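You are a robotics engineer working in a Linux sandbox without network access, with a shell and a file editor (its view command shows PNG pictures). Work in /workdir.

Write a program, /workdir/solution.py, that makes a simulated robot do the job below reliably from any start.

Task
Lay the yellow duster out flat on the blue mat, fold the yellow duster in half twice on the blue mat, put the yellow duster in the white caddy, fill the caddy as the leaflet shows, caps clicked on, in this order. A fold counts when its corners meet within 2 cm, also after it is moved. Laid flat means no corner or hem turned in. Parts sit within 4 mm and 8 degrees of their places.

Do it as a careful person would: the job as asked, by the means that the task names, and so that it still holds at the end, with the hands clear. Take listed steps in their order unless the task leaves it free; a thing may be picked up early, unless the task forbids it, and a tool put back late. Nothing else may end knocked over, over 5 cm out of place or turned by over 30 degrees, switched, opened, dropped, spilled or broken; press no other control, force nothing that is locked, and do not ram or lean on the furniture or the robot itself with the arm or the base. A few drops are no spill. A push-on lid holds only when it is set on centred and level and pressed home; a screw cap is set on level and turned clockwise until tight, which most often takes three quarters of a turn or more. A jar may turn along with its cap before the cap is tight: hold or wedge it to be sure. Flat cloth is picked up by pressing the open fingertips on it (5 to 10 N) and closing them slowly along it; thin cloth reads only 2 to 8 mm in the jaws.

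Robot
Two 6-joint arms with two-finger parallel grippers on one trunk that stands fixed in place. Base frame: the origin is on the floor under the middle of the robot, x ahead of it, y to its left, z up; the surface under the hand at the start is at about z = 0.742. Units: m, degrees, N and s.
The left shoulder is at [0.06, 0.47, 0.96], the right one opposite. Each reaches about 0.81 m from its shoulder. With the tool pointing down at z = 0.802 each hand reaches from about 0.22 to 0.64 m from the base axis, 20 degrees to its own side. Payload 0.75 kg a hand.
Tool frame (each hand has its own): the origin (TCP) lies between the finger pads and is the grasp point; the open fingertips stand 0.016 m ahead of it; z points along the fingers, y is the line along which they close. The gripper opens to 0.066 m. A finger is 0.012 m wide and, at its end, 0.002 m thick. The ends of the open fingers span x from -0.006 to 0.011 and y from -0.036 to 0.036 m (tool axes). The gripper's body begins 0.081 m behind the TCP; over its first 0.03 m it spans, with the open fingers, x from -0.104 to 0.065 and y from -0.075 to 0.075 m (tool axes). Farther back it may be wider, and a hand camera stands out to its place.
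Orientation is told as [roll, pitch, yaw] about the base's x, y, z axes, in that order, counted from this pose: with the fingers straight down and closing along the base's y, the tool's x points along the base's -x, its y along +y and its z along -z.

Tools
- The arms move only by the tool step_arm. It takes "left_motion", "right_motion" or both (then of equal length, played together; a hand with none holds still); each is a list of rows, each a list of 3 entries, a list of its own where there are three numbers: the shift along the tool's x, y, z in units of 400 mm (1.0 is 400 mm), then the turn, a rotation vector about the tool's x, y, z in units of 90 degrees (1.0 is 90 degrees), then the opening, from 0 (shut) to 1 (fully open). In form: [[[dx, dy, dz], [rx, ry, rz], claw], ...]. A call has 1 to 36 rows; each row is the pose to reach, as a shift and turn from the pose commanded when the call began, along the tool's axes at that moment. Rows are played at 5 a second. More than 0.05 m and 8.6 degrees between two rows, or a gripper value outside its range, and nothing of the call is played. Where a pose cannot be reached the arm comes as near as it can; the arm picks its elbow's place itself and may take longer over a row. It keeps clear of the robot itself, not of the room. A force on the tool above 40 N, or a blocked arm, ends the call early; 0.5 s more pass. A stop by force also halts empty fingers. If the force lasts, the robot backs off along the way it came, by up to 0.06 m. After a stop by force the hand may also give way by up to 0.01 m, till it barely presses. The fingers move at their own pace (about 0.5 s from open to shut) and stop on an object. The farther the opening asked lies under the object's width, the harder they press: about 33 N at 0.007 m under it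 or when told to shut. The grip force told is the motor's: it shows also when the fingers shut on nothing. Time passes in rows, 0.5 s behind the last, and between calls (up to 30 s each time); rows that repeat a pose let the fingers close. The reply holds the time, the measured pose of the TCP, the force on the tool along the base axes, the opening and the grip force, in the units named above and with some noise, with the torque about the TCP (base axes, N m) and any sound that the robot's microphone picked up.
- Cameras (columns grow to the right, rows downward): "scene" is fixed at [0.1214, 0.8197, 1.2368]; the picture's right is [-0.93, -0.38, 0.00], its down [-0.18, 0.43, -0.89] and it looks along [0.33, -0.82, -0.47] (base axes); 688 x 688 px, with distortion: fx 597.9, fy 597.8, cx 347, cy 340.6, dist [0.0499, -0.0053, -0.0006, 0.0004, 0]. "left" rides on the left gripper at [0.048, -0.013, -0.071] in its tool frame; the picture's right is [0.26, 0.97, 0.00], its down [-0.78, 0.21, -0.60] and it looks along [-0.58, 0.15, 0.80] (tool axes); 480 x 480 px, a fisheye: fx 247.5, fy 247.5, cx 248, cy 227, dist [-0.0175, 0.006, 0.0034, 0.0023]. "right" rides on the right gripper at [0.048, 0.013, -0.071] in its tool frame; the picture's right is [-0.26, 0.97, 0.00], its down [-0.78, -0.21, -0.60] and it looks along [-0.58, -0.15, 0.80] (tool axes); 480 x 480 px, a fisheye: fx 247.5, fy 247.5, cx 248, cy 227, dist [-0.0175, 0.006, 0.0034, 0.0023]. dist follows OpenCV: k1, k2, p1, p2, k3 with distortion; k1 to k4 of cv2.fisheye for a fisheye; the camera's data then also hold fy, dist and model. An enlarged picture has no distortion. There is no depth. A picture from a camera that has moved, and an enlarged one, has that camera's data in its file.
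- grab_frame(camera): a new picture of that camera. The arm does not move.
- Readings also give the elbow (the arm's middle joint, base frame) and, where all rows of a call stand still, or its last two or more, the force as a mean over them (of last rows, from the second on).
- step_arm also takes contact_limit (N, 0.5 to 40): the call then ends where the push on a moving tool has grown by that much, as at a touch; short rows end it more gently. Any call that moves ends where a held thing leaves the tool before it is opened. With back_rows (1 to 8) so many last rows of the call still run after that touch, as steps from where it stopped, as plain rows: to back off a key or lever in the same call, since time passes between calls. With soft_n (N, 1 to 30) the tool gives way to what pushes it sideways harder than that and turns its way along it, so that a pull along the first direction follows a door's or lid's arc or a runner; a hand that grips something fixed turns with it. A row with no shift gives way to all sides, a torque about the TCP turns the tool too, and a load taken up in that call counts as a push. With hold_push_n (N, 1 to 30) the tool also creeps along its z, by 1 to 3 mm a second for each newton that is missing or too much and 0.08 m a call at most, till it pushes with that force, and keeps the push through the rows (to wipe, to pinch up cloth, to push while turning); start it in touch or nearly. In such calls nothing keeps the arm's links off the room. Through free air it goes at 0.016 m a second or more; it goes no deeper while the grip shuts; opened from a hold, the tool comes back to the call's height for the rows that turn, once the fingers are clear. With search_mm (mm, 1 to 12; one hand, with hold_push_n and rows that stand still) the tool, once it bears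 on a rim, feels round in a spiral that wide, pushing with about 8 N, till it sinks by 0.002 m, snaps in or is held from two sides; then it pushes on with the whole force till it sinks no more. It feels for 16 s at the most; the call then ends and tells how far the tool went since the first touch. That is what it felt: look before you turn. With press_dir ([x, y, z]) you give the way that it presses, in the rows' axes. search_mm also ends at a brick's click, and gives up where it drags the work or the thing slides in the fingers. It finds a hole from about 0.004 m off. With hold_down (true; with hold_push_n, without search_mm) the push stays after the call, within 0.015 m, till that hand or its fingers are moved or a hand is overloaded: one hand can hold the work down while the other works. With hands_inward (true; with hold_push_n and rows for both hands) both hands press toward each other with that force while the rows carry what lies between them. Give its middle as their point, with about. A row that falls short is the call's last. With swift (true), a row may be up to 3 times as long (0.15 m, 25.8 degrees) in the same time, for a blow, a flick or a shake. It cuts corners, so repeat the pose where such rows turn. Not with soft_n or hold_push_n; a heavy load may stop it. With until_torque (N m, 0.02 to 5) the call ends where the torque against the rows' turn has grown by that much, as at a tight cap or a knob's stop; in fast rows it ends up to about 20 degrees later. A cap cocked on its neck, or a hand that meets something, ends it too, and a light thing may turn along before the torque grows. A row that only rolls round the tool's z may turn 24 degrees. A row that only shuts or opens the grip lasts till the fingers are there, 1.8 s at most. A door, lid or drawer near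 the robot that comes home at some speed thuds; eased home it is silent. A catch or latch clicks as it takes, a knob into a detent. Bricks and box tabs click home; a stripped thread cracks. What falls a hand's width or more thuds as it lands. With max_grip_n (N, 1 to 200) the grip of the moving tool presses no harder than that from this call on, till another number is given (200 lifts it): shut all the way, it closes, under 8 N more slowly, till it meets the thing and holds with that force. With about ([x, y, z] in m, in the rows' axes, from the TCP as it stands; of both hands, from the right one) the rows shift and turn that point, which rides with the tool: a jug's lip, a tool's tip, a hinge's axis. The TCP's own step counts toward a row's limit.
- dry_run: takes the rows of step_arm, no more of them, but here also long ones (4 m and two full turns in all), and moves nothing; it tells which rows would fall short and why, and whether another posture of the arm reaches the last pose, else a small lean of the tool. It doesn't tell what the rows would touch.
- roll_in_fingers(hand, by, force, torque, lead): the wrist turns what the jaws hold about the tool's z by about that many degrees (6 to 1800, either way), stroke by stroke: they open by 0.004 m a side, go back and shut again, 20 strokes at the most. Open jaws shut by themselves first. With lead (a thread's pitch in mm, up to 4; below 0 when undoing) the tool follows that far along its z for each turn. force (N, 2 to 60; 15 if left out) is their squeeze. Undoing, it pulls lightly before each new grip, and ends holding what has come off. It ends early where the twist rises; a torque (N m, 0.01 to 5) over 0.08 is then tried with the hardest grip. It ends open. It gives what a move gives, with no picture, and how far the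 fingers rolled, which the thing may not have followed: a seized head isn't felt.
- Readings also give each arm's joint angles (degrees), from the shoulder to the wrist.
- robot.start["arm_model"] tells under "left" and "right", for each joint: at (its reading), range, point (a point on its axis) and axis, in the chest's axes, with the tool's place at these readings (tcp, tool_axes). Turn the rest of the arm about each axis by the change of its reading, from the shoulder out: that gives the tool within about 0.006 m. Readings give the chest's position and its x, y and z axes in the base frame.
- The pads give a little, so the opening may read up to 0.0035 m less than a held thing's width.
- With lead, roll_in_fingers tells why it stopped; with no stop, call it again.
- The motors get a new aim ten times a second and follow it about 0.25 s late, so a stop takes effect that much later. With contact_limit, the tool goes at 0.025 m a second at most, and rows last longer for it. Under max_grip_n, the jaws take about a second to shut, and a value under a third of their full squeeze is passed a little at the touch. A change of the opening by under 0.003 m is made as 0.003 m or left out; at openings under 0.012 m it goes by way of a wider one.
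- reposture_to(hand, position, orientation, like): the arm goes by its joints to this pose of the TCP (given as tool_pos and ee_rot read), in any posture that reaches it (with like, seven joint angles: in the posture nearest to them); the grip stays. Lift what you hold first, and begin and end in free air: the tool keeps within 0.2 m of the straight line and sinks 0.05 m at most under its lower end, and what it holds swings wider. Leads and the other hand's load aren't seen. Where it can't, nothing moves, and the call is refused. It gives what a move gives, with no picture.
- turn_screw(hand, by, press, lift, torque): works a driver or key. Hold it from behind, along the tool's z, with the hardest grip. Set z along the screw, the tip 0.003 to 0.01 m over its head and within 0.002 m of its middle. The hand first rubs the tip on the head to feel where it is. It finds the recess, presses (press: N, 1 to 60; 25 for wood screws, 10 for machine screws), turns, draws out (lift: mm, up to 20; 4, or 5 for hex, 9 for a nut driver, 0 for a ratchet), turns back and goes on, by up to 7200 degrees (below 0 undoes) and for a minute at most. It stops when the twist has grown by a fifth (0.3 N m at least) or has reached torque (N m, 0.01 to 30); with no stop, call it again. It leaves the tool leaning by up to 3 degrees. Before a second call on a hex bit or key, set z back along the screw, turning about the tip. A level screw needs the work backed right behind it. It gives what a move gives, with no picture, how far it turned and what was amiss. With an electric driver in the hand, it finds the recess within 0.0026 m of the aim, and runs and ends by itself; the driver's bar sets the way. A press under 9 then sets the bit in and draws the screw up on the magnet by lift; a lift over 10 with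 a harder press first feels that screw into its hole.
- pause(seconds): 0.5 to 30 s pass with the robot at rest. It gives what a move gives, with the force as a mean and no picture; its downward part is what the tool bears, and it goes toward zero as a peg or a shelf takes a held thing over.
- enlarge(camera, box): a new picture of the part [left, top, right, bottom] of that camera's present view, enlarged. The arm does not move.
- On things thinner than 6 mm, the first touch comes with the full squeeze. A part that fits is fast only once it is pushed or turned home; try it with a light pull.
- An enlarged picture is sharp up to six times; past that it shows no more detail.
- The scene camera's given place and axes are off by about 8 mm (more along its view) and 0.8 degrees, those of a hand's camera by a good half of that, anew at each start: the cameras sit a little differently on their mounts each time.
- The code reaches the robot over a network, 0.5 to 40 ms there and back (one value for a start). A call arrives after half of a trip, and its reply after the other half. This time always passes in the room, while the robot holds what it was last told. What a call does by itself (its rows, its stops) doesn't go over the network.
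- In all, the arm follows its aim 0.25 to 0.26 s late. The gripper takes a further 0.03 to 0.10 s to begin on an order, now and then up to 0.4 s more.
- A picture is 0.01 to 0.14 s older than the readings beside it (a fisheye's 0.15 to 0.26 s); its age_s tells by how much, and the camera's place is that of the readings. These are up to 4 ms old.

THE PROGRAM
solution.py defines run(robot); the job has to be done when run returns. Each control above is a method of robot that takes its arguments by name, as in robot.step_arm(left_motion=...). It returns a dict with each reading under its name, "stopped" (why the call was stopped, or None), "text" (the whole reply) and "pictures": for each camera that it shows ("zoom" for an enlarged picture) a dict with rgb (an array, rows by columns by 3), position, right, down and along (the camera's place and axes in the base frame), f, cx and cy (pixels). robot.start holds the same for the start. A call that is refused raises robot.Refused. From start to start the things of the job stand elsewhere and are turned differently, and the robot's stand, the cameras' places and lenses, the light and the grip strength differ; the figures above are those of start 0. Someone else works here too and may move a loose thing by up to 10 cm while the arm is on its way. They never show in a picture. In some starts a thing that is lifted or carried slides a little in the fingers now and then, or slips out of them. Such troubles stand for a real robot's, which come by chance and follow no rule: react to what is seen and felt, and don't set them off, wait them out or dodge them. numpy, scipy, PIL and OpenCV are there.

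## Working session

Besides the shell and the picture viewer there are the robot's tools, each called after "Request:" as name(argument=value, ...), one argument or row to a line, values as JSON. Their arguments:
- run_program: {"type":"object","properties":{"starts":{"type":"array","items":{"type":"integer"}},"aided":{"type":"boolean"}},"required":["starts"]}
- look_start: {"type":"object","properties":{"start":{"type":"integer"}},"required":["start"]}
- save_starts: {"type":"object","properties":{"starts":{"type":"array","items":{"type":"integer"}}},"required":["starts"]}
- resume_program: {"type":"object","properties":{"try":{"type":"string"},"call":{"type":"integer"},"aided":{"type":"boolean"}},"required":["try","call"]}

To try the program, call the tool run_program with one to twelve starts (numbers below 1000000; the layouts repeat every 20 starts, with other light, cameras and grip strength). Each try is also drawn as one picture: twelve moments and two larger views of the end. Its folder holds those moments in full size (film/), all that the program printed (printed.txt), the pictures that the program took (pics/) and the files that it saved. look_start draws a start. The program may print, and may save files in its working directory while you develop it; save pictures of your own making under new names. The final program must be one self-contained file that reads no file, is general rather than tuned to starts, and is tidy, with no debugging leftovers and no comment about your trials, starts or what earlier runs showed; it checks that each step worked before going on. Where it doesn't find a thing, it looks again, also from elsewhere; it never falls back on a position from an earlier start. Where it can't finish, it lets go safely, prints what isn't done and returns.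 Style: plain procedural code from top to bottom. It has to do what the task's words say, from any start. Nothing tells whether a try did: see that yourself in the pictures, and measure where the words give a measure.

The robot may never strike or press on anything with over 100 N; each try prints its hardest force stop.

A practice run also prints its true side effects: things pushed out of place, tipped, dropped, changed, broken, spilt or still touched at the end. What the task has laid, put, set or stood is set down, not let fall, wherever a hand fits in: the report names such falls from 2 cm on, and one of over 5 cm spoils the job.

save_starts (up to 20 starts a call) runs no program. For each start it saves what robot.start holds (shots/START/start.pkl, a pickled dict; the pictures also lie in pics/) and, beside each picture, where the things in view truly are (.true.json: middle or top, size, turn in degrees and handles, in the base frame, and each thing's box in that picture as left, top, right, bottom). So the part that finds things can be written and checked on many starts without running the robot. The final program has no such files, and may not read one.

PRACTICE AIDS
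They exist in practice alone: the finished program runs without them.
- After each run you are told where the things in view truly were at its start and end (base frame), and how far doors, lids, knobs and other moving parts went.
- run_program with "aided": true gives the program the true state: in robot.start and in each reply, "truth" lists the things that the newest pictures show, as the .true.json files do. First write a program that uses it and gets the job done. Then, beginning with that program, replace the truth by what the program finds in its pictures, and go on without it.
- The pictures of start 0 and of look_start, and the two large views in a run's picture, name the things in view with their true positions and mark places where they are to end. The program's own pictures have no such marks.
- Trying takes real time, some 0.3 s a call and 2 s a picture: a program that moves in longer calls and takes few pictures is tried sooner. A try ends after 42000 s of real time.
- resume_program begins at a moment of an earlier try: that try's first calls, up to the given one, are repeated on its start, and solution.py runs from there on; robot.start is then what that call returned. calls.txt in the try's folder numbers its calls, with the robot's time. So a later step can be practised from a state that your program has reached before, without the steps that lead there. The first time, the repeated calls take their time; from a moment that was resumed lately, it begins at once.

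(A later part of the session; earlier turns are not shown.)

```bash
cd /workdir && cat src/d_camera.py && grep -n "^def \|^[A-Z_]* =" src/b_kin.py src/e_calib.py src/k_partsee.py && sed -n '/^def facing/,/^def /p;/^def least_tilt/,/^def /p;/^def fine_balls/,/^def /p' src/b_kin.py && sed -n '/^def rest_pose/,/^def /p' src/e_calib.py && cat dev/m14.py
```

```text
# ---------------------------------------------------------------- cameras


def camera_axes(picture):
    u, _, v = np.linalg.svd(np.array([picture["right"], picture["down"], picture["along"]]).T)
    return u @ v


def place_view(view):
    """Give a view the true place and axes of its camera."""
    name = view["camera"]
    if name == "scene":
        view["p"] = view["position"] + S["scene_fix"][:3]
        view["R"] = rotvec(S["scene_fix"][3:]) @ camera_axes(view)
    else:
        view["tool"] = forward(name, view["q"] + S["offset"][name])[:2]
        p, R = mount_pose(name, S["mount"][name])
        view["p"], view["R"] = view["tool"][0] + view["tool"][1] @ p, view["tool"][1] @ R
    return view


def mount_pose(hand, fix):
    p, R = S["mount_read"][hand]
    return p + fix[:3], rotvec(fix[3:]) @ R


def look(camera, around=None):
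    """A new picture with its camera's true pose; with points given, the part that shows them, enlarged."""
    side = size = S["lens"][camera]["rgb"].shape[0]
    if around is not None:
        pixels = np.clip(project(place_view(dict(S["lens"][camera], camera=camera, q=S["joints"].get(camera))), around), 0, size)
        side = np.clip(np.ptp(pixels, axis=0).max(), size / 6, size)
    if side < 0.75 * size:
        corner = np.clip((pixels.min(0) + pixels.max(0) - side) / 2, 0, size - side)
        picture = S["robot"].enlarge(camera=camera, box=[int(b) for b in np.r_[corner, corner + side]])["pictures"]["zoom"]
    else:
        picture = S["robot"].grab_frame(camera=camera)["pictures"][camera]
    view = dict(picture, camera=camera, hands=[(*pose(hand), width(hand)) for hand in HANDS])
    if camera != "scene":
        p, R = S["mount_read"][camera]
        tool_axes = camera_axes(view) @ R.T
        view["q"] = inverse(camera, view["position"] - tool_axes @ p, tool_axes, S["joints"][camera])
    return place_view(view)


def camera_rays(view, pixels):
    """Unit rays in the camera's own axes."""
    d = (np.asarray(pixels, float).reshape(-1, 2) - [view["cx"], view["cy"]]) / [view["f"], view.get("fy", view["f"])]
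    if view.get("model") == "fisheye":
        k, r = view["dist"], np.maximum(norm(d), 1e-9)
        t = r
        for _ in range(8):
            t = r / (1 + t ** 2 * (k[0] + t ** 2 * (k[1] + t ** 2 * (k[2] + t ** 2 * k[3]))))
        return np.c_[d * (np.sin(t) / r)[:, None], np.cos(t)]
    if "dist" in view and len(d):
        d = cv2.undistortPoints(d[:, None], np.eye(3), np.asarray(view["dist"], float))[:, 0]
    return unit(np.c_[d, np.ones(len(d))])


def camera_pixels(view, X):
    """Pixels of points given in the camera's own axes."""
    if view.get("model") == "fisheye":
        k, r = view["dist"], np.maximum(np.hypot(X[..., 0], X[..., 1]), 1e-9)
        t = np.minimum(np.arctan2(r, X[..., 2]), 1.5)
        s = t * (1 + t ** 2 * (k[0] + t ** 2 * (k[1] + t ** 2 * (k[2] + t ** 2 * k[3])))) / r
        x, y = X[..., 0] * s, X[..., 1] * s
    else:
        depth = np.maximum(X[..., 2], 1e-3)
        x, y = np.clip(X[..., 0] / depth, -2, 2), np.clip(X[..., 1] / depth, -2, 2)
        if "dist" in view:
            k, r2 = view["dist"], x * x + y * y
            s = 1 + r2 * (k[0] + r2 * (k[1] + r2 * k[4]))
            x, y = x * s + 2 * k[2] * x * y + k[3] * (r2 + 2 * x * x), y * s + k[2] * (r2 + 2 * y * y) + 2 * k[3] * x * y
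    return np.stack([x * view["f"] + view["cx"], y * view.get("fy", view["f"]) + view["cy"]], -1)


def project(view, points):
    return camera_pixels(view, (np.asarray(points, float) - view["p"]) @ view["R"])


def rays(view, pixels):
    return camera_rays(view, pixels) @ view["R"].T


def on_plane(view, pixels, z):
    d = rays(view, pixels)
    return view["p"] + d * ((z - view["p"][2]) / np.minimum(d[:, 2], -1e-3))[:, None]


def sample(image, pixels, outside=0):
    """Values of an image at an (n, m, 2) array of pixels."""
    pixels = pixels.astype(np.float32)
    return cv2.remap(image, pixels[..., 0], pixels[..., 1], cv2.INTER_LINEAR, borderValue=(outside,) * 3)


def hsv(view):
    """Hue in degrees, saturation from 0 to 1 and value, with the table white-balanced to grey 160."""
    if "hsv" not in view:
        rgb = cv2.GaussianBlur(view["rgb"].astype(np.float32), (0, 0), 0.8) * np.float32(S["gain"].get(view["camera"], 1))
        view["hsv"] = cv2.split(cv2.cvtColor(rgb, cv2.COLOR_RGB2HSV))
    return view["hsv"]


def finger_mask(view):
    """Where a picture shows fingers."""
    mask = np.zeros(view["rgb"].shape[:2], np.uint8)
    for tool in view["hands"]:
        for finger in np.split(finger_points(*tool), 2):
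            if (((finger - view["p"]) @ view["R"])[:, 2] > 0.01).all():
                cv2.fillConvexPoly(mask, cv2.convexHull(np.clip(project(view, finger), -2000, 2000).astype(np.int32)), 1)
    return mask > 0


def disc(radius):
    return cv2.getStructuringElement(cv2.MORPH_ELLIPSE, (2 * radius + 1, 2 * radius + 1))


def tidy(mask, radius=1):
    return cv2.morphologyEx(mask.astype(np.uint8), cv2.MORPH_OPEN, disc(radius)) > 0


def grow(mask, radius):
    return cv2.dilate(mask.astype(np.uint8), disc(radius)) > 0


def mat_mask(view):
    h, s, v = hsv(view)
    return tidy((h > 196) & (h < 244) & (s > 0.27) & (v > 45))


def balance_white(views):
    """Take each camera's colour cast from the grey table round the mat."""
    greys = {}
    for view in views:
        mat, (h, s, v) = mat_mask(view), hsv(view)
        if mat.sum() > 1000:
            ring = grow(mat, 8) & ~grow(mat, 3) & (s < 0.25) & (v > np.median(v[mat]))
            greys.setdefault(view["camera"], []).append(view["rgb"][ring])
    for camera, pixels in greys.items():
        if len(np.vstack(pixels)) > 200:
            S["gain"][camera] = 160 / np.median(np.vstack(pixels), axis=0)
    for view in views:
        del view["hsv"]
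src/b_kin.py:3:DOWN = np.diag([-1.0, 1.0, -1.0])
src/b_kin.py:4:FLANGE = np.array([[0.0, 0.0, 1.0], [0.0, 1.0, 0.0], [-1.0, 0.0, 0.0]])
src/b_kin.py:5:SOFTNESS = np.radians([0, 0.15, 0.165, 0, 0.5, 0])      # how far the joints that bear weight give to a newton metre
src/b_kin.py:6:ARM_SPAN = 0.592                         # farthest shoulder-to-wrist distance that is used
src/b_kin.py:9:def rotvec(v):
src/b_kin.py:13:def rotlog(R):
src/b_kin.py:17:def turn_z(deg):
src/b_kin.py:21:def unit(v):
src/b_kin.py:26:def norm(v):
src/b_kin.py:30:def wrap(deg, period=360):
src/b_kin.py:34:def angle_of(v):
src/b_kin.py:38:def direction(deg):
src/b_kin.py:42:def at_height(xy, z):
src/b_kin.py:46:def facing(heading, tilt=0.0, twist=0.0):
src/b_kin.py:51:def bearing(hand, p):
src/b_kin.py:55:def forward(hand, q):
src/b_kin.py:69:def inverse(hand, p, R, near=None):
src/b_kin.py:86:def reachable(hand, p, R, margin=0.0):
src/b_kin.py:93:def least_tilt(hand, points, heading, most=45, margin=0.012, least=0):
src/b_kin.py:101:def pressed(hand, goal, force):
src/b_kin.py:110:def sag(hand, q):
src/b_kin.py:122:def hand_balls(p, R, opening):
src/b_kin.py:133:def finger_points(p, R, opening):
src/b_kin.py:141:def fine_balls(p, R, opening):
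src/b_kin.py:147:def arm_balls(hand, p, R, opening):
src/b_kin.py:152:def gap(balls, others):
src/b_kin.py:159:def arms_gap(left, right):
src/e_calib.py:5:FINGER_EDGES = np.array([[[7.53, 2.14, 16.08], [11.29, 23.25, -14.0]],      # outline of a finger, from its pad (mm)
src/e_calib.py:10:CALIBRATION_POSES = [(-0.13, 0.14, 1.05, 0, 5, 0), (-0.05, 0.16, 0.98, -15, 15, -50), (-0.06, 0.13, 0.91, 15, 25, -10),
src/e_calib.py:15:def mat_border(view):
src/e_calib.py:35:def mat_corners(mat, inset=0.0):
src/e_calib.py:40:def off_segments(directions, starts, ends):
src/e_calib.py:51:def off_mat(view, mat):
src/e_calib.py:56:def finger_edges(opening):
src/e_calib.py:61:def off_fingers(hand, directions):
src/e_calib.py:67:def thin_out(points, most):
src/e_calib.py:71:def find_mat(views):
src/e_calib.py:80:def fit_calibration(views):
src/e_calib.py:113:def rest_pose(hand):
src/e_calib.py:118:def calibrate():
src/k_partsee.py:5:GRAIN = 0.00025
src/k_partsee.py:8:def part_table(name):
src/k_partsee.py:18:def off_part(name, place, points):
src/k_partsee.py:26:def middle_of(name, place):
src/k_partsee.py:30:def off_outline(name, place, eye, directions):
src/k_partsee.py:40:def on_label(name, place, eye, directions):
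src/k_partsee.py:47:def colour_mask(view, colour):
src/k_partsee.py:56:def outline_rays(view, mask):
src/k_partsee.py:73:def rings_of(name, place, count=24):
src/k_partsee.py:80:def in_well(name, place):
src/k_partsee.py:85:def drawn(view, name, place):
src/k_partsee.py:97:def fit_part(name, views, place, spread, gate=0.008, axes=np.eye(3)):
src/k_partsee.py:132:def skin_share(name, views, place):
src/k_partsee.py:145:def locate_parts(views, names):
src/k_partsee.py:169:def viewpoint(hand, target, distance, swing=0.0):
src/k_partsee.py:181:def search_parts(names):
src/k_partsee.py:197:WELLS = {"bottle": (0.0785, 0.0191), "tube": (0.030, 0.0163), "brush": (-0.015, 0.0123), "blower": (-0.071, 0.0243)}      # across, radius
src/k_partsee.py:198:WELL_ROW = 0.147                         # from the middle of the tray
src/k_partsee.py:199:TRAY_HALF = 0.102
src/k_partsee.py:203:def well_floor(name):
src/k_partsee.py:207:def rim_points(wells):
src/k_partsee.py:213:def brightness(view):
src/k_partsee.py:219:def fit_caddy(views, caddy, wells, steps):
src/k_partsee.py:241:def locate_caddy(views):
src/k_partsee.py:259:def shift_caddy(caddy):
src/k_partsee.py:267:def find_caddy():
def facing(heading, tilt=0.0, twist=0.0):
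    """Tool axes with the fingers leaning by tilt toward heading; without twist they close level, across it."""
    return turn_z(heading) @ rotvec([0, -np.radians(tilt), 0]) @ turn_z(twist) @ DOWN


def bearing(hand, p):
def least_tilt(hand, points, heading, most=45, margin=0.012, least=0):
    """The smallest lean toward heading with which the hand reaches all the points, or None."""
    for tilt in np.arange(least, most + 0.1, 2.5):
        if all(reachable(hand, p, facing(heading, tilt), margin) for p in points):
            return tilt
    return None


def pressed(hand, goal, force):
def fine_balls(p, R, opening):
    """Like hand_balls, with the ends of the fingers traced closely."""
    points, balls = finger_points(p, R, opening), hand_balls(p, R, opening)
    return np.vstack([np.c_[points, np.zeros(len(points))], balls[balls[:, 3] > 0.02]])


def arm_balls(hand, p, R, opening):
def rest_pose(hand):
    p = np.array([0.33, 0.40 * SIDE[hand], 1.05])
    return p, facing(bearing(hand, p)), JAW


def calibrate():
import sys; sys.path.insert(0,'/workdir/dev')
from mock import *
import re
src=open('/workdir/dev/e14.py').read(); exec(src,sol.__dict__)
k=0
exec(re.search(r"V\.update\(peek.*\n.*\n.*",src).group(0))
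for n,k in enumerate(map(int,sys.argv[1:])):
    mock(k); m=S['mat'][:2]; print('LAYOUT',k,m); c=work_centre(); sq=rect(c,.155,.155)
    sol.peek=lambda h,tag,*a: None; sol.look=lambda *a:None; DEV['log']=[dict(view={})]
    step('fold1',first_fold,sq); e=(grip_of('left')[0]+grip_of('right')[0])/2
    st=rect(e-[.068,0],.079,.156); cc=st['corners']
    sol.true_corners=lambda: np.c_[[cc[0]+[.02,0],cc[1]+[.02,.005],cc[0],cc[1]],np.full(4,.744)]
    step('align',sol.align_top,st,dict(left=0,right=1),dict(left=2,right=3))
    V['mode']=['plain','regrasp','upright'][n%3]
    step('fold2',sol.fold_two,st); e=(grip_of('left')[0]+grip_of('right')[0])/2; print('    end',e.round(3))
    V['where'], V['carry'] = [('middle', 'low'), ('middle', 'hang'), ('corner', 'hang'), ('ridge', 'low')][n % 4]
    step('away',sol.away,rect(e+[0,.07],.078,.078))
```

```bash
cd /workdir && cat dev/mock.py && sed -n '/^def pressed/,/^def gap/p' src/b_kin.py && sed -n '/^def calibrate/,$p' src/e_calib.py && sed -n '/^def viewpoint/,/^WELLS/p;/^def find_caddy/,$p' src/k_partsee.py && cat dev/ply1.py dev/show_tag.py
```

```text
# kinematic stand-in for checking cloth code paths offline: python3 dev/mock.py layouts...
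import sys,glob; sys.path.insert(0,'/workdir/dev')
import sol
from sol import *
OUT=[]
def mock(k):
    log,vs=load_run('030_start2406'); DEV['truth']={}
    for g in glob.glob('/workdir/shots/%d/**/*.true.json'%k,recursive=True):
        j=json.load(open(g)); j=j if isinstance(j,list) else j.get('things',j)
        for t in j: DEV['truth'].setdefault(t['name']+('2' if t['name']=='white caddy' and 'centre' in t else ''),t)
    S['mat']=np.r_[truth('blue mat')['top'][:2],0]; S['parts']={}; true_parts(); S['adrift']=set(); S.update({'last seen':{},'stowed':set(),'clicks':0})
    if k==18: del S['parts']['blower']
    for h in HANDS: S['offset'][h]*=0; S['aim'][h]=rest_pose(h); S['joints'][h]=inverse(h,*rest_pose(h)[:2]); S['command'][h]=rest_pose(h)[:2]
    S['reply']['t']=0
    def send(rows,**o):
        n=len(next(iter(rows.values()))); S['reply']['t']+=0.5+0.2*n; ob=obstacles()
        for i in range(n):
            for h,r in rows.items():
                p,R,op=r[i]; S['command'][h]=(p,R); q=inverse(h,p,R,S['joints'][h])
                if np.abs(q-S['joints'][h]).max()>0.6: OUT.append('JUMP %s %s %s'%(h,np.degrees(S['joints'][h]).round(),np.degrees(q).round()))
                if norm(forward(h,q)[0]-p)>0.003: OUT.append('UNREACH %s %s'%(h,p.round(3)))
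                if abs(q[3])>1.5 or abs(q[5])>2.97 or not 0.05<q[4]<2.15: OUT.append('WRIST %s %s'%(h,np.degrees(q).round()))
                S['joints'][h]=q; S['reply'][h+'_grip_width']=max(op,0.002); S['reply'][h+'_grip_force']=30
                S['minr']=min(S['minr'],gap(fine_balls(*pose(h),width(h)),ob))
            S['ming']=min(S['ming'],arms_gap(*[(*pose(h),width(h)) for h in HANDS]))
    sol.send=send; sol.command_for=lambda h,q: forward(h,q)[:2]; sol.look=lambda *a:None; sol.tcloth=sol.snap=sol.checkpoint=lambda *a:None
    sol.hem_at=lambda v,near,out: near
    sol.dbg=lambda *a: OUT.append(' '.join(map(str,a))) if a[0] in('short','lean') else OUT.append(str([x[:3] for x in a[1:]])) if a[0]=='nip' else OUT.append('slack %s'%a[1]) if a[0]=='laid' and a[1] else None
def fake(corners):
    c=np.array(corners,float); c=c if cross(c[1]-c[0],c[2]-c[1])>0 else c[::-1]
    cells=np.zeros(PLAN.shape[:2],np.uint8); cv2.fillPoly(cells,[np.round((c-PLAN[0,0])/CELL)[:,::-1].astype(np.int32)],1)
    o=outline_of(cells); return dict(corners=c,centre=PLAN[cells>0].mean(0),outline=o,tips=outline_tips(o),share=cells.sum()*(CELL/SIDE_LENGTH)**2)
def rect(c,a,b): return fake([c+[-a,b],c+[-a,-b],c+[a,-b],c+[a,b]])
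def step(name,f,*a):
    S['ming']=S['minr']=1; travel({h:survey_pose(h,work_centre()) for h in HANDS}); t=S['reply']['t']; OUT.clear(); c=time.time()
    r=f(*a); print(' ',name,r is not False and r is not None,'t %.0f cpu %.1f arms %.0f room %.0f'%(S['reply']['t']-t,time.time()-c,1000*S['ming'],1000*S['minr']),'|',' | '.join(dict.fromkeys(OUT))[:330])
if __name__=='__main__':
  V.update(steps=12,unp=4,give=0.008,inset=0.018,open=0.032,mid=0.044,mid_in=0.013,c_in=0.022,c_open=0.034,back=0.033,m_in=0.014,m_open=0.04,inset3=0.025,open3=0.06,put='stack',put_unp=1)
  for k in map(int,sys.argv[1:]):
    mock(k); m=S['mat'][:2]; print('LAYOUT',k,m); c=work_centre(); sq=rect(c,.155,.155)
    h=m+[-.135,.34]
    step('fetch',fetch,fake([h+[.097,-.035],h+[.04,.07],h+[-.06,.06],h+[-.06,-.08]]),unit([1,-.35]),0)
    step('kite',lambda:spread_away(best_pair(fake([c+[.16,.16],c+[-.08,.06],c+[-.13,-.12],c+[.02,-.11]]),True,0)))
    step('tri',lambda:spread_away(best_pair(fake([c+[.17,.185],c+[-.12,.1],c+[-.03,-.185]]),False,0)))
    step('toward',spread_toward,sq,0)
    step('smooth',lambda:smooth(rect(c,.148,.148)) or 1)
    step('fold1',first_fold,sq); y=grip_of('left')[0][1]; s=np.sign(y); x=max(m[0]-.2193+.015,.275)+.156; st=rect(np.array([x,y-s*.075]),.156,.075)
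    lo=OTHER[closed_side()]; near,far=by_nearness(st['corners'])
    for row,sg in ((near,1),(far,-1)):
        g=hover_pose(lo,row[lo],unit([sg,-SIDE[lo]])); print('   hover',g and (round(yaw_of(g[1])),round(np.degrees(np.arccos(-g[1][2,2]))),g[0][2].round(3)),end='')
    print()
    step('fold2',second_fold,st); e=(grip_of('left')[0]+grip_of('right')[0])/2
    for V['put'] in ('stack','closed'): step('put'+V['put'],put_away,rect(e-[.075,0],.075,.075))
def pressed(hand, goal, force):
    """The pose to aim at so that the soft arm bears straight down on goal with a force."""
    q = inverse(hand, *goal[:2])
    p, _, (hinge, wrist_hinge, elbow, wrist) = forward(hand, q)
    for joint, axis, point in ((1, hinge, S["shoulder"][hand]), (2, hinge, elbow), (4, wrist_hinge, wrist)):
        q[joint] -= force * SOFTNESS[joint] * np.cross(axis, p - point)[2]
    return (*forward(hand, q)[:2], goal[2])


def sag(hand, q):
    """How far gravity pulls each joint off its command (radians)."""
    p, R, (hinge, wrist_hinge, elbow, wrist) = forward(hand, q)
    shoulder = S["shoulder"][hand]
    loads = [(7.8, (shoulder + elbow) / 2), (6.9, (elbow + wrist) / 2), (8.8, wrist + 0.07 * R[:, 2] - 0.01 * R[:, 0])]

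    def torque(axis, point, first):
        return sum(w * (axis[1] * (c - point)[0] - axis[0] * (c - point)[1]) for w, c in loads[first:])

    return SOFTNESS * [0, torque(hinge, shoulder, 0), torque(hinge, elbow, 1), 0, torque(wrist_hinge, wrist, 2), 0]


def hand_balls(p, R, opening):
    """Balls (x, y, z, radius) that fill out a hand."""
    half = opening / 2
    local = np.array([[0.002, half + 0.003, 0.008, 0.009], [0.002, half + 0.009, -0.012, 0.014], [0.0, half + 0.016, -0.036, 0.021],
                      [0.0, half + 0.018, -0.064, 0.024], [0.0, 0.05, -0.10, 0.032]])
    local = np.vstack([local, local * [1, -1, 1, 1],
                       [[0.05, 0, -0.082, 0.026], [0, 0, -0.105, 0.04], [0, 0, -0.15, 0.04], [0, 0, -0.2, 0.04],
                        [-0.05, 0, -0.135, 0.025], [-0.088, 0, -0.122, 0.036]]])
    return np.c_[p + local[:, :3] @ R.T, local[:, 3]]


def finger_points(p, R, opening):
    """Points along the edges of the slim ends of the two fingers."""
    tip = np.array([[0.008, 0, 0.016], [0.008, 0.003, 0.016], [-0.004, 0, 0.016], [-0.004, 0.003, 0.016]])
    knee = np.array([[0.012, 0, -0.014], [0.012, 0.023, -0.014], [-0.015, 0, -0.014], [-0.015, 0.012, -0.014]])
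    finger = np.linspace(tip, knee, 6).reshape(-1, 3) + [0, opening / 2, 0]
    return p + np.vstack([finger, finger * [1, -1, 1]]) @ R.T


def fine_balls(p, R, opening):
    """Like hand_balls, with the ends of the fingers traced closely."""
    points, balls = finger_points(p, R, opening), hand_balls(p, R, opening)
    return np.vstack([np.c_[points, np.zeros(len(points))], balls[balls[:, 3] > 0.02]])


def arm_balls(hand, p, R, opening):
    elbow, wrist = forward(hand, inverse(hand, p, R))[2][2:]
    return np.vstack([hand_balls(p, R, opening), np.c_[np.linspace(elbow, wrist, 7), np.full(7, 0.04)]])


def gap(balls, others):
def calibrate():
    """Learn how the arms and the cameras differ from what they report, and where the mat lies. Returns the pictures."""
    lifted = {h: [(at_height(pose(h)[0], max(pose(h)[0][2], 1.0)), None, JAW)] for h in HANDS}
    middle = np.array([0.5, 0.0, 0.0])
    for hand in HANDS:
        find_track(hand)
    views = []
    for attempt in range(3):
        for i, (dx, dy, z, swing, tilt, twist) in enumerate(CALIBRATION_POSES):
            goals = {}
            for hand in HANDS:
                p = np.array([middle[0] + dx - 0.02 * attempt, middle[1] + SIDE[hand] * dy, z])
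                R = facing(bearing(hand, p) + SIDE[hand] * swing, tilt, SIDE[hand] * twist)
                while not reachable(hand, p, R, 0.02):
                    p = p - 0.01 * at_height(direction(bearing(hand, p)), 0)
                goals[hand] = lifted.pop(hand, []) + [(p, R, JAW)]
            move(goals, hold=1)
            views += [look(hand) for hand in HANDS]
            if i == 0:
                views.append(look("scene"))
                found = find_mat(views)
                middle = middle if found is None else found
        S["mat"] = find_mat(views)
        if S["mat"] is not None and fit_calibration(views) > 0.75:
            for hand in HANDS:
                p, R, opening = S["aim"][hand]
                S["aim"][hand] = (*forward(hand, inverse(hand, p, R) + S["offset"][hand])[:2], opening)
            balance_white(views)
            return views
    raise GiveUp("the blue mat was not found")


def viewpoint(hand, target, distance, swing=0.0):
    """A pose from which the hand looks at a point from about so far, and from one side if it swings."""
    for tilt in np.arange(20, 56, 5):
        R = facing(bearing(hand, target) + swing * (60 - tilt) / 40, tilt)
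        p = target - distance * R[:, 2]
        p = at_height(p, max(p[2], 0.9))
        if reachable(hand, p, R, 0.01):
            return p, R, JAW
    R = facing(bearing(hand, target), 10)
    return pulled_in(hand, at_height(target, max(target[2] + distance, 0.9)), R), R, JAW


def search_parts(names):
    """Look for parts where they were last, and then all over the table. Tells whether all were found."""
    for spot in [S["last seen"][name] for name in names if name in S["last seen"]][:1] + list(S["mat"][:2] + np.array([[0.11, 0.33], [0.03, 0.05], [-0.08, 0.36], [0.2, 0.36], [0.05, -0.28], [-0.1, -0.05]])):
        hand = "left" if spot[1] > min(S["mat"][1] - 0.08, 0) else "right"
        views, box = [], box_round(spot, 0.19, 0.83)
        for swing in (-55, 55):
            travel({hand: viewpoint(hand, at_height(spot, TABLE_Z), 0.27, swing), OTHER[hand]: rest_pose(OTHER[hand])}, hold=1)
            views.append(look(hand, box))
        locate_parts(views + [look("scene", box)], [name for name in names if name not in S["parts"]])
        if all(name in S["parts"] for name in names):
            return True
    return False


# ---------------------------------------------------------------- seeing the caddy

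WELLS = {"bottle": (0.0785, 0.0191), "tube": (0.030, 0.0163), "brush": (-0.015, 0.0123), "blower": (-0.071, 0.0243)}      # across, radius
def find_caddy():
    """Look for the caddy to the right of the mat."""
    spot = S["caddy"][:2] if "caddy" in S else S["mat"][:2] - [0, MAT_HALF[1] + 0.12]
    for shift in ([0, 0], [0.1, 0], [0, -0.1], [-0.05, 0.15]):
        views = []
        for swing in (-25, 25):
            travel({"right": viewpoint("right", at_height(spot + shift, RIM_Z), 0.27, swing), "left": rest_pose("left")}, hold=1)
            views.append(look("right", box_round(spot + shift, 0.22, RIM_Z)))
        caddy = locate_caddy(views)
        if caddy is not None:
            return shift_caddy(caddy)
    raise GiveUp("the caddy was not found")
import sys,glob,os
sys.path.insert(0,'/workdir/dev')
from sol import *
ims=[]
for d in sorted(glob.glob('/workdir/runs/040_*')):
    log,views=load_run(os.path.basename(d)); load_truth(log)
    for v in views:
        if v.get('tag') in ('end','loose'):
            img(v); C=to_mine([t for t in v['truth'] if t['name']=='yellow duster'][0]['own_corners'])
            tip=v['tool'][0]; two=C[np.argsort(norm(C[:,:2]-tip[:2]))[:2]]; s=SIDE[v['camera']]
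            sides=np.array([[-1.,0],[0,s]]); c=at_height(two[(two[:,:2]@sides.sum(0)).argmax()],MAT_Z+0.004)
            t0=time.time(); T=top_corner(v,c,sides); O=outer_corners(v,c,sides); 
            print(d[-4:],v['n'],T is not None and ((T-two[two[:,2].argmax(),:2])*1000).round(1),[((o-two[two[:,2].argmin(),:2])*1000).round().tolist() for o in O],round(time.time()-t0,2))
            n=230; g=np.linspace(0.07,-0.03,n)
            P=np.stack([*np.meshgrid(c[0]+g,c[1]-s*g,indexing='ij'),np.full((n,n),MAT_Z+0.004)],-1)
            im=np.ascontiguousarray(sample(v['rgb'],project(v,P)))
            px=lambda p:(int((0.07-(c[1]-p[1])*s)/0.1*n),int((c[0]+0.07-p[0])/0.1*n))
            if T is not None: cv2.drawMarker(im,px(T),(255,0,0),0,9)
            for o in O: cv2.circle(im,px(o),4,(255,255,255),1)
            ims.append(im)
grid(ims,7)
import sys,glob,os
sys.path.insert(0,'/workdir/dev')
from sol import *
pat,tags,n=sys.argv[1],sys.argv[2].split(','),int(sys.argv[3]); skip=int(sys.argv[4]) if len(sys.argv)>4 else 0; marks=len(sys.argv)>5
ims=[]
for d in sorted(glob.glob('/workdir/runs/'+pat)):
    log,views=load_run(os.path.basename(d)); load_truth(log)
    for v in views:
        if v.get('tag') in tags:
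            im=img(v)['rgb'].copy(); s=n/im.shape[0]; im=cv2.resize(im,(n,n),interpolation=cv2.INTER_AREA)
            t=[t for t in v['truth'] or [] if t['name']=='yellow duster']
            if t:
                for i,p in enumerate(to_mine(t[0]['own_corners'])):
                    q=(project(v,p)*s).astype(int); cv2.circle(im,tuple(int(x) for x in q),7,(255,0,0),1); cv2.putText(im,'%d z%d'%(i,(p[2]-MAT_Z)*1000),(int(q[0])+8,int(q[1])),0,0.4,(255,255,255),1)
            cv2.putText(im,'%s n%d %s'%(d[-4:],v['n'],v['camera']),(3,14),0,0.5,(255,255,255),1); ims.append(im)
k=1650//n; print(len(ims)); grid(ims[skip:skip+k*(1350//n)],k)
```

```bash
cd /workdir && for d in runs/040_*; do echo $d; grep -E " T (FLAT|FOLD1|ALIGNED|FOLD2|TRAY)" $d/dbg.txt | cut -c1-190; done
```

```text
runs/040_start4320
runs/040_start4341
[127 203s] T FLAT 0.97 [306, 314, 313, 314, 439, 443] [[373, 231, 8], [679, 231, 11], [680, -83, 1], [367, -83, 1]]
[141 225s] T FOLD1 0.53 [17, 318, 32, 317, 303, 330] [[375, 236, 8], [381, 250, 1], [365, -67, 1], [394, -80, 2]]
[157 240s] T ALIGNED 0.51 [6, 318, 4, 317, 317, 318] [[380, 249, 7], [381, 250, 1], [364, -67, 1], [367, -68, 4]]
[189 278s] T FOLD2 0.27 [9, 32, 11, 22, 28, 24] [[385, 145, 9], [388, 148, 1], [367, 124, 3], [378, 126, 1]]
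[211 307s] T TRAY 0.27 [29, 35, 17, 23, 14, 36] [[445, -153, 16], [471, -155, 4], [436, -156, 6], [441, -173, 5]]
runs/040_start4362
runs/040_start4383
[114 186s] T FLAT 0.95 [309, 315, 309, 305, 438, 438] [[360, 107, 10], [356, -202, 2], [671, -201, 1], [665, 108, 7]]
[128 209s] T FOLD1 0.53 [316, 32, 319, 16, 305, 329] [[367, 93, 10], [383, -223, 3], [353, -212, 3], [374, 106, 5]]
[143 224s] T ALIGNED 0.5 [318, 4, 319, 6, 319, 318] [[373, 106, 10], [355, -211, 5], [353, -212, 2], [374, 106, 4]]
[171 260s] T FOLD2 0.26 [21, 14, 5, 8, 13, 17] [[357, 45, 14], [356, 29, 1], [356, 43, 1], [356, 45, 6]]
[196 298s] T TRAY 0.24 [28, 20, 7, 44, 45, 22] [[449, -328, 20], [454, -306, 4], [460, -287, 4], [463, -287, 10]]
runs/040_start4404
runs/040_start4425
runs/040_start4446
[100 167s] T FLAT 0.97 [309, 298, 311, 315, 444, 427] [[641, -206, 1], [621, 102, 19], [323, 104, 12], [326, -207, 5]]
[122 202s] T FOLD1 0.55 [317, 30, 316, 29, 318, 318] [[323, -222, 3], [314, 95, 1], [343, 96, 10], [352, -220, 7]]
[158 237s] T ALIGNED 0.51 [317, 7, 317, 28, 315, 319] [[323, -222, 3], [313, 95, 1], [317, 93, 6], [351, -221, 5]]
[186 279s] T FOLD2 0.24 [54, 34, 56, 47, 29, 86] [[522, -79, 1], [482, -42, 1], [497, -70, 13], [509, -124, 6]]
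[210 313s] T TRAY 0.24 [49, 47, 48, 68, 21, 76] [[443, -290, 4], [399, -273, 16], [431, -306, 4], [408, -348, 7]]
runs/040_start4468
runs/040_start4489
runs/040_start4512
runs/040_start4534
runs/040_start4557
[186 325s] T FLAT 0.97 [312, 315, 304, 308, 441, 434] [[620, -218, 5], [308, -214, 1], [315, 101, 6], [618, 89, 28]]
[200 348s] T FOLD1 0.52 [31, 318, 17, 318, 304, 330] [[309, -210, 2], [337, -223, 2], [318, 94, 7], [327, 107, 1]]
[235 377s] T ALIGNED 0.51 [4, 316, 7, 319, 316, 318] [[309, -210, 2], [313, -210, 4], [325, 106, 7], [328, 108, 1]]
[271 432s] T FOLD2 0.23 [57, 46, 22, 40, 21, 57] [[551, 5, 9], [497, 23, 1], [543, 23, 1], [550, 44, 1]]
[288 459s] T TRAY 0.3 [49, 154, 8, 126, 121, 158] [[434, -266, 29], [449, -306, 6], [469, -153, 5], [475, -150, 1]]
```

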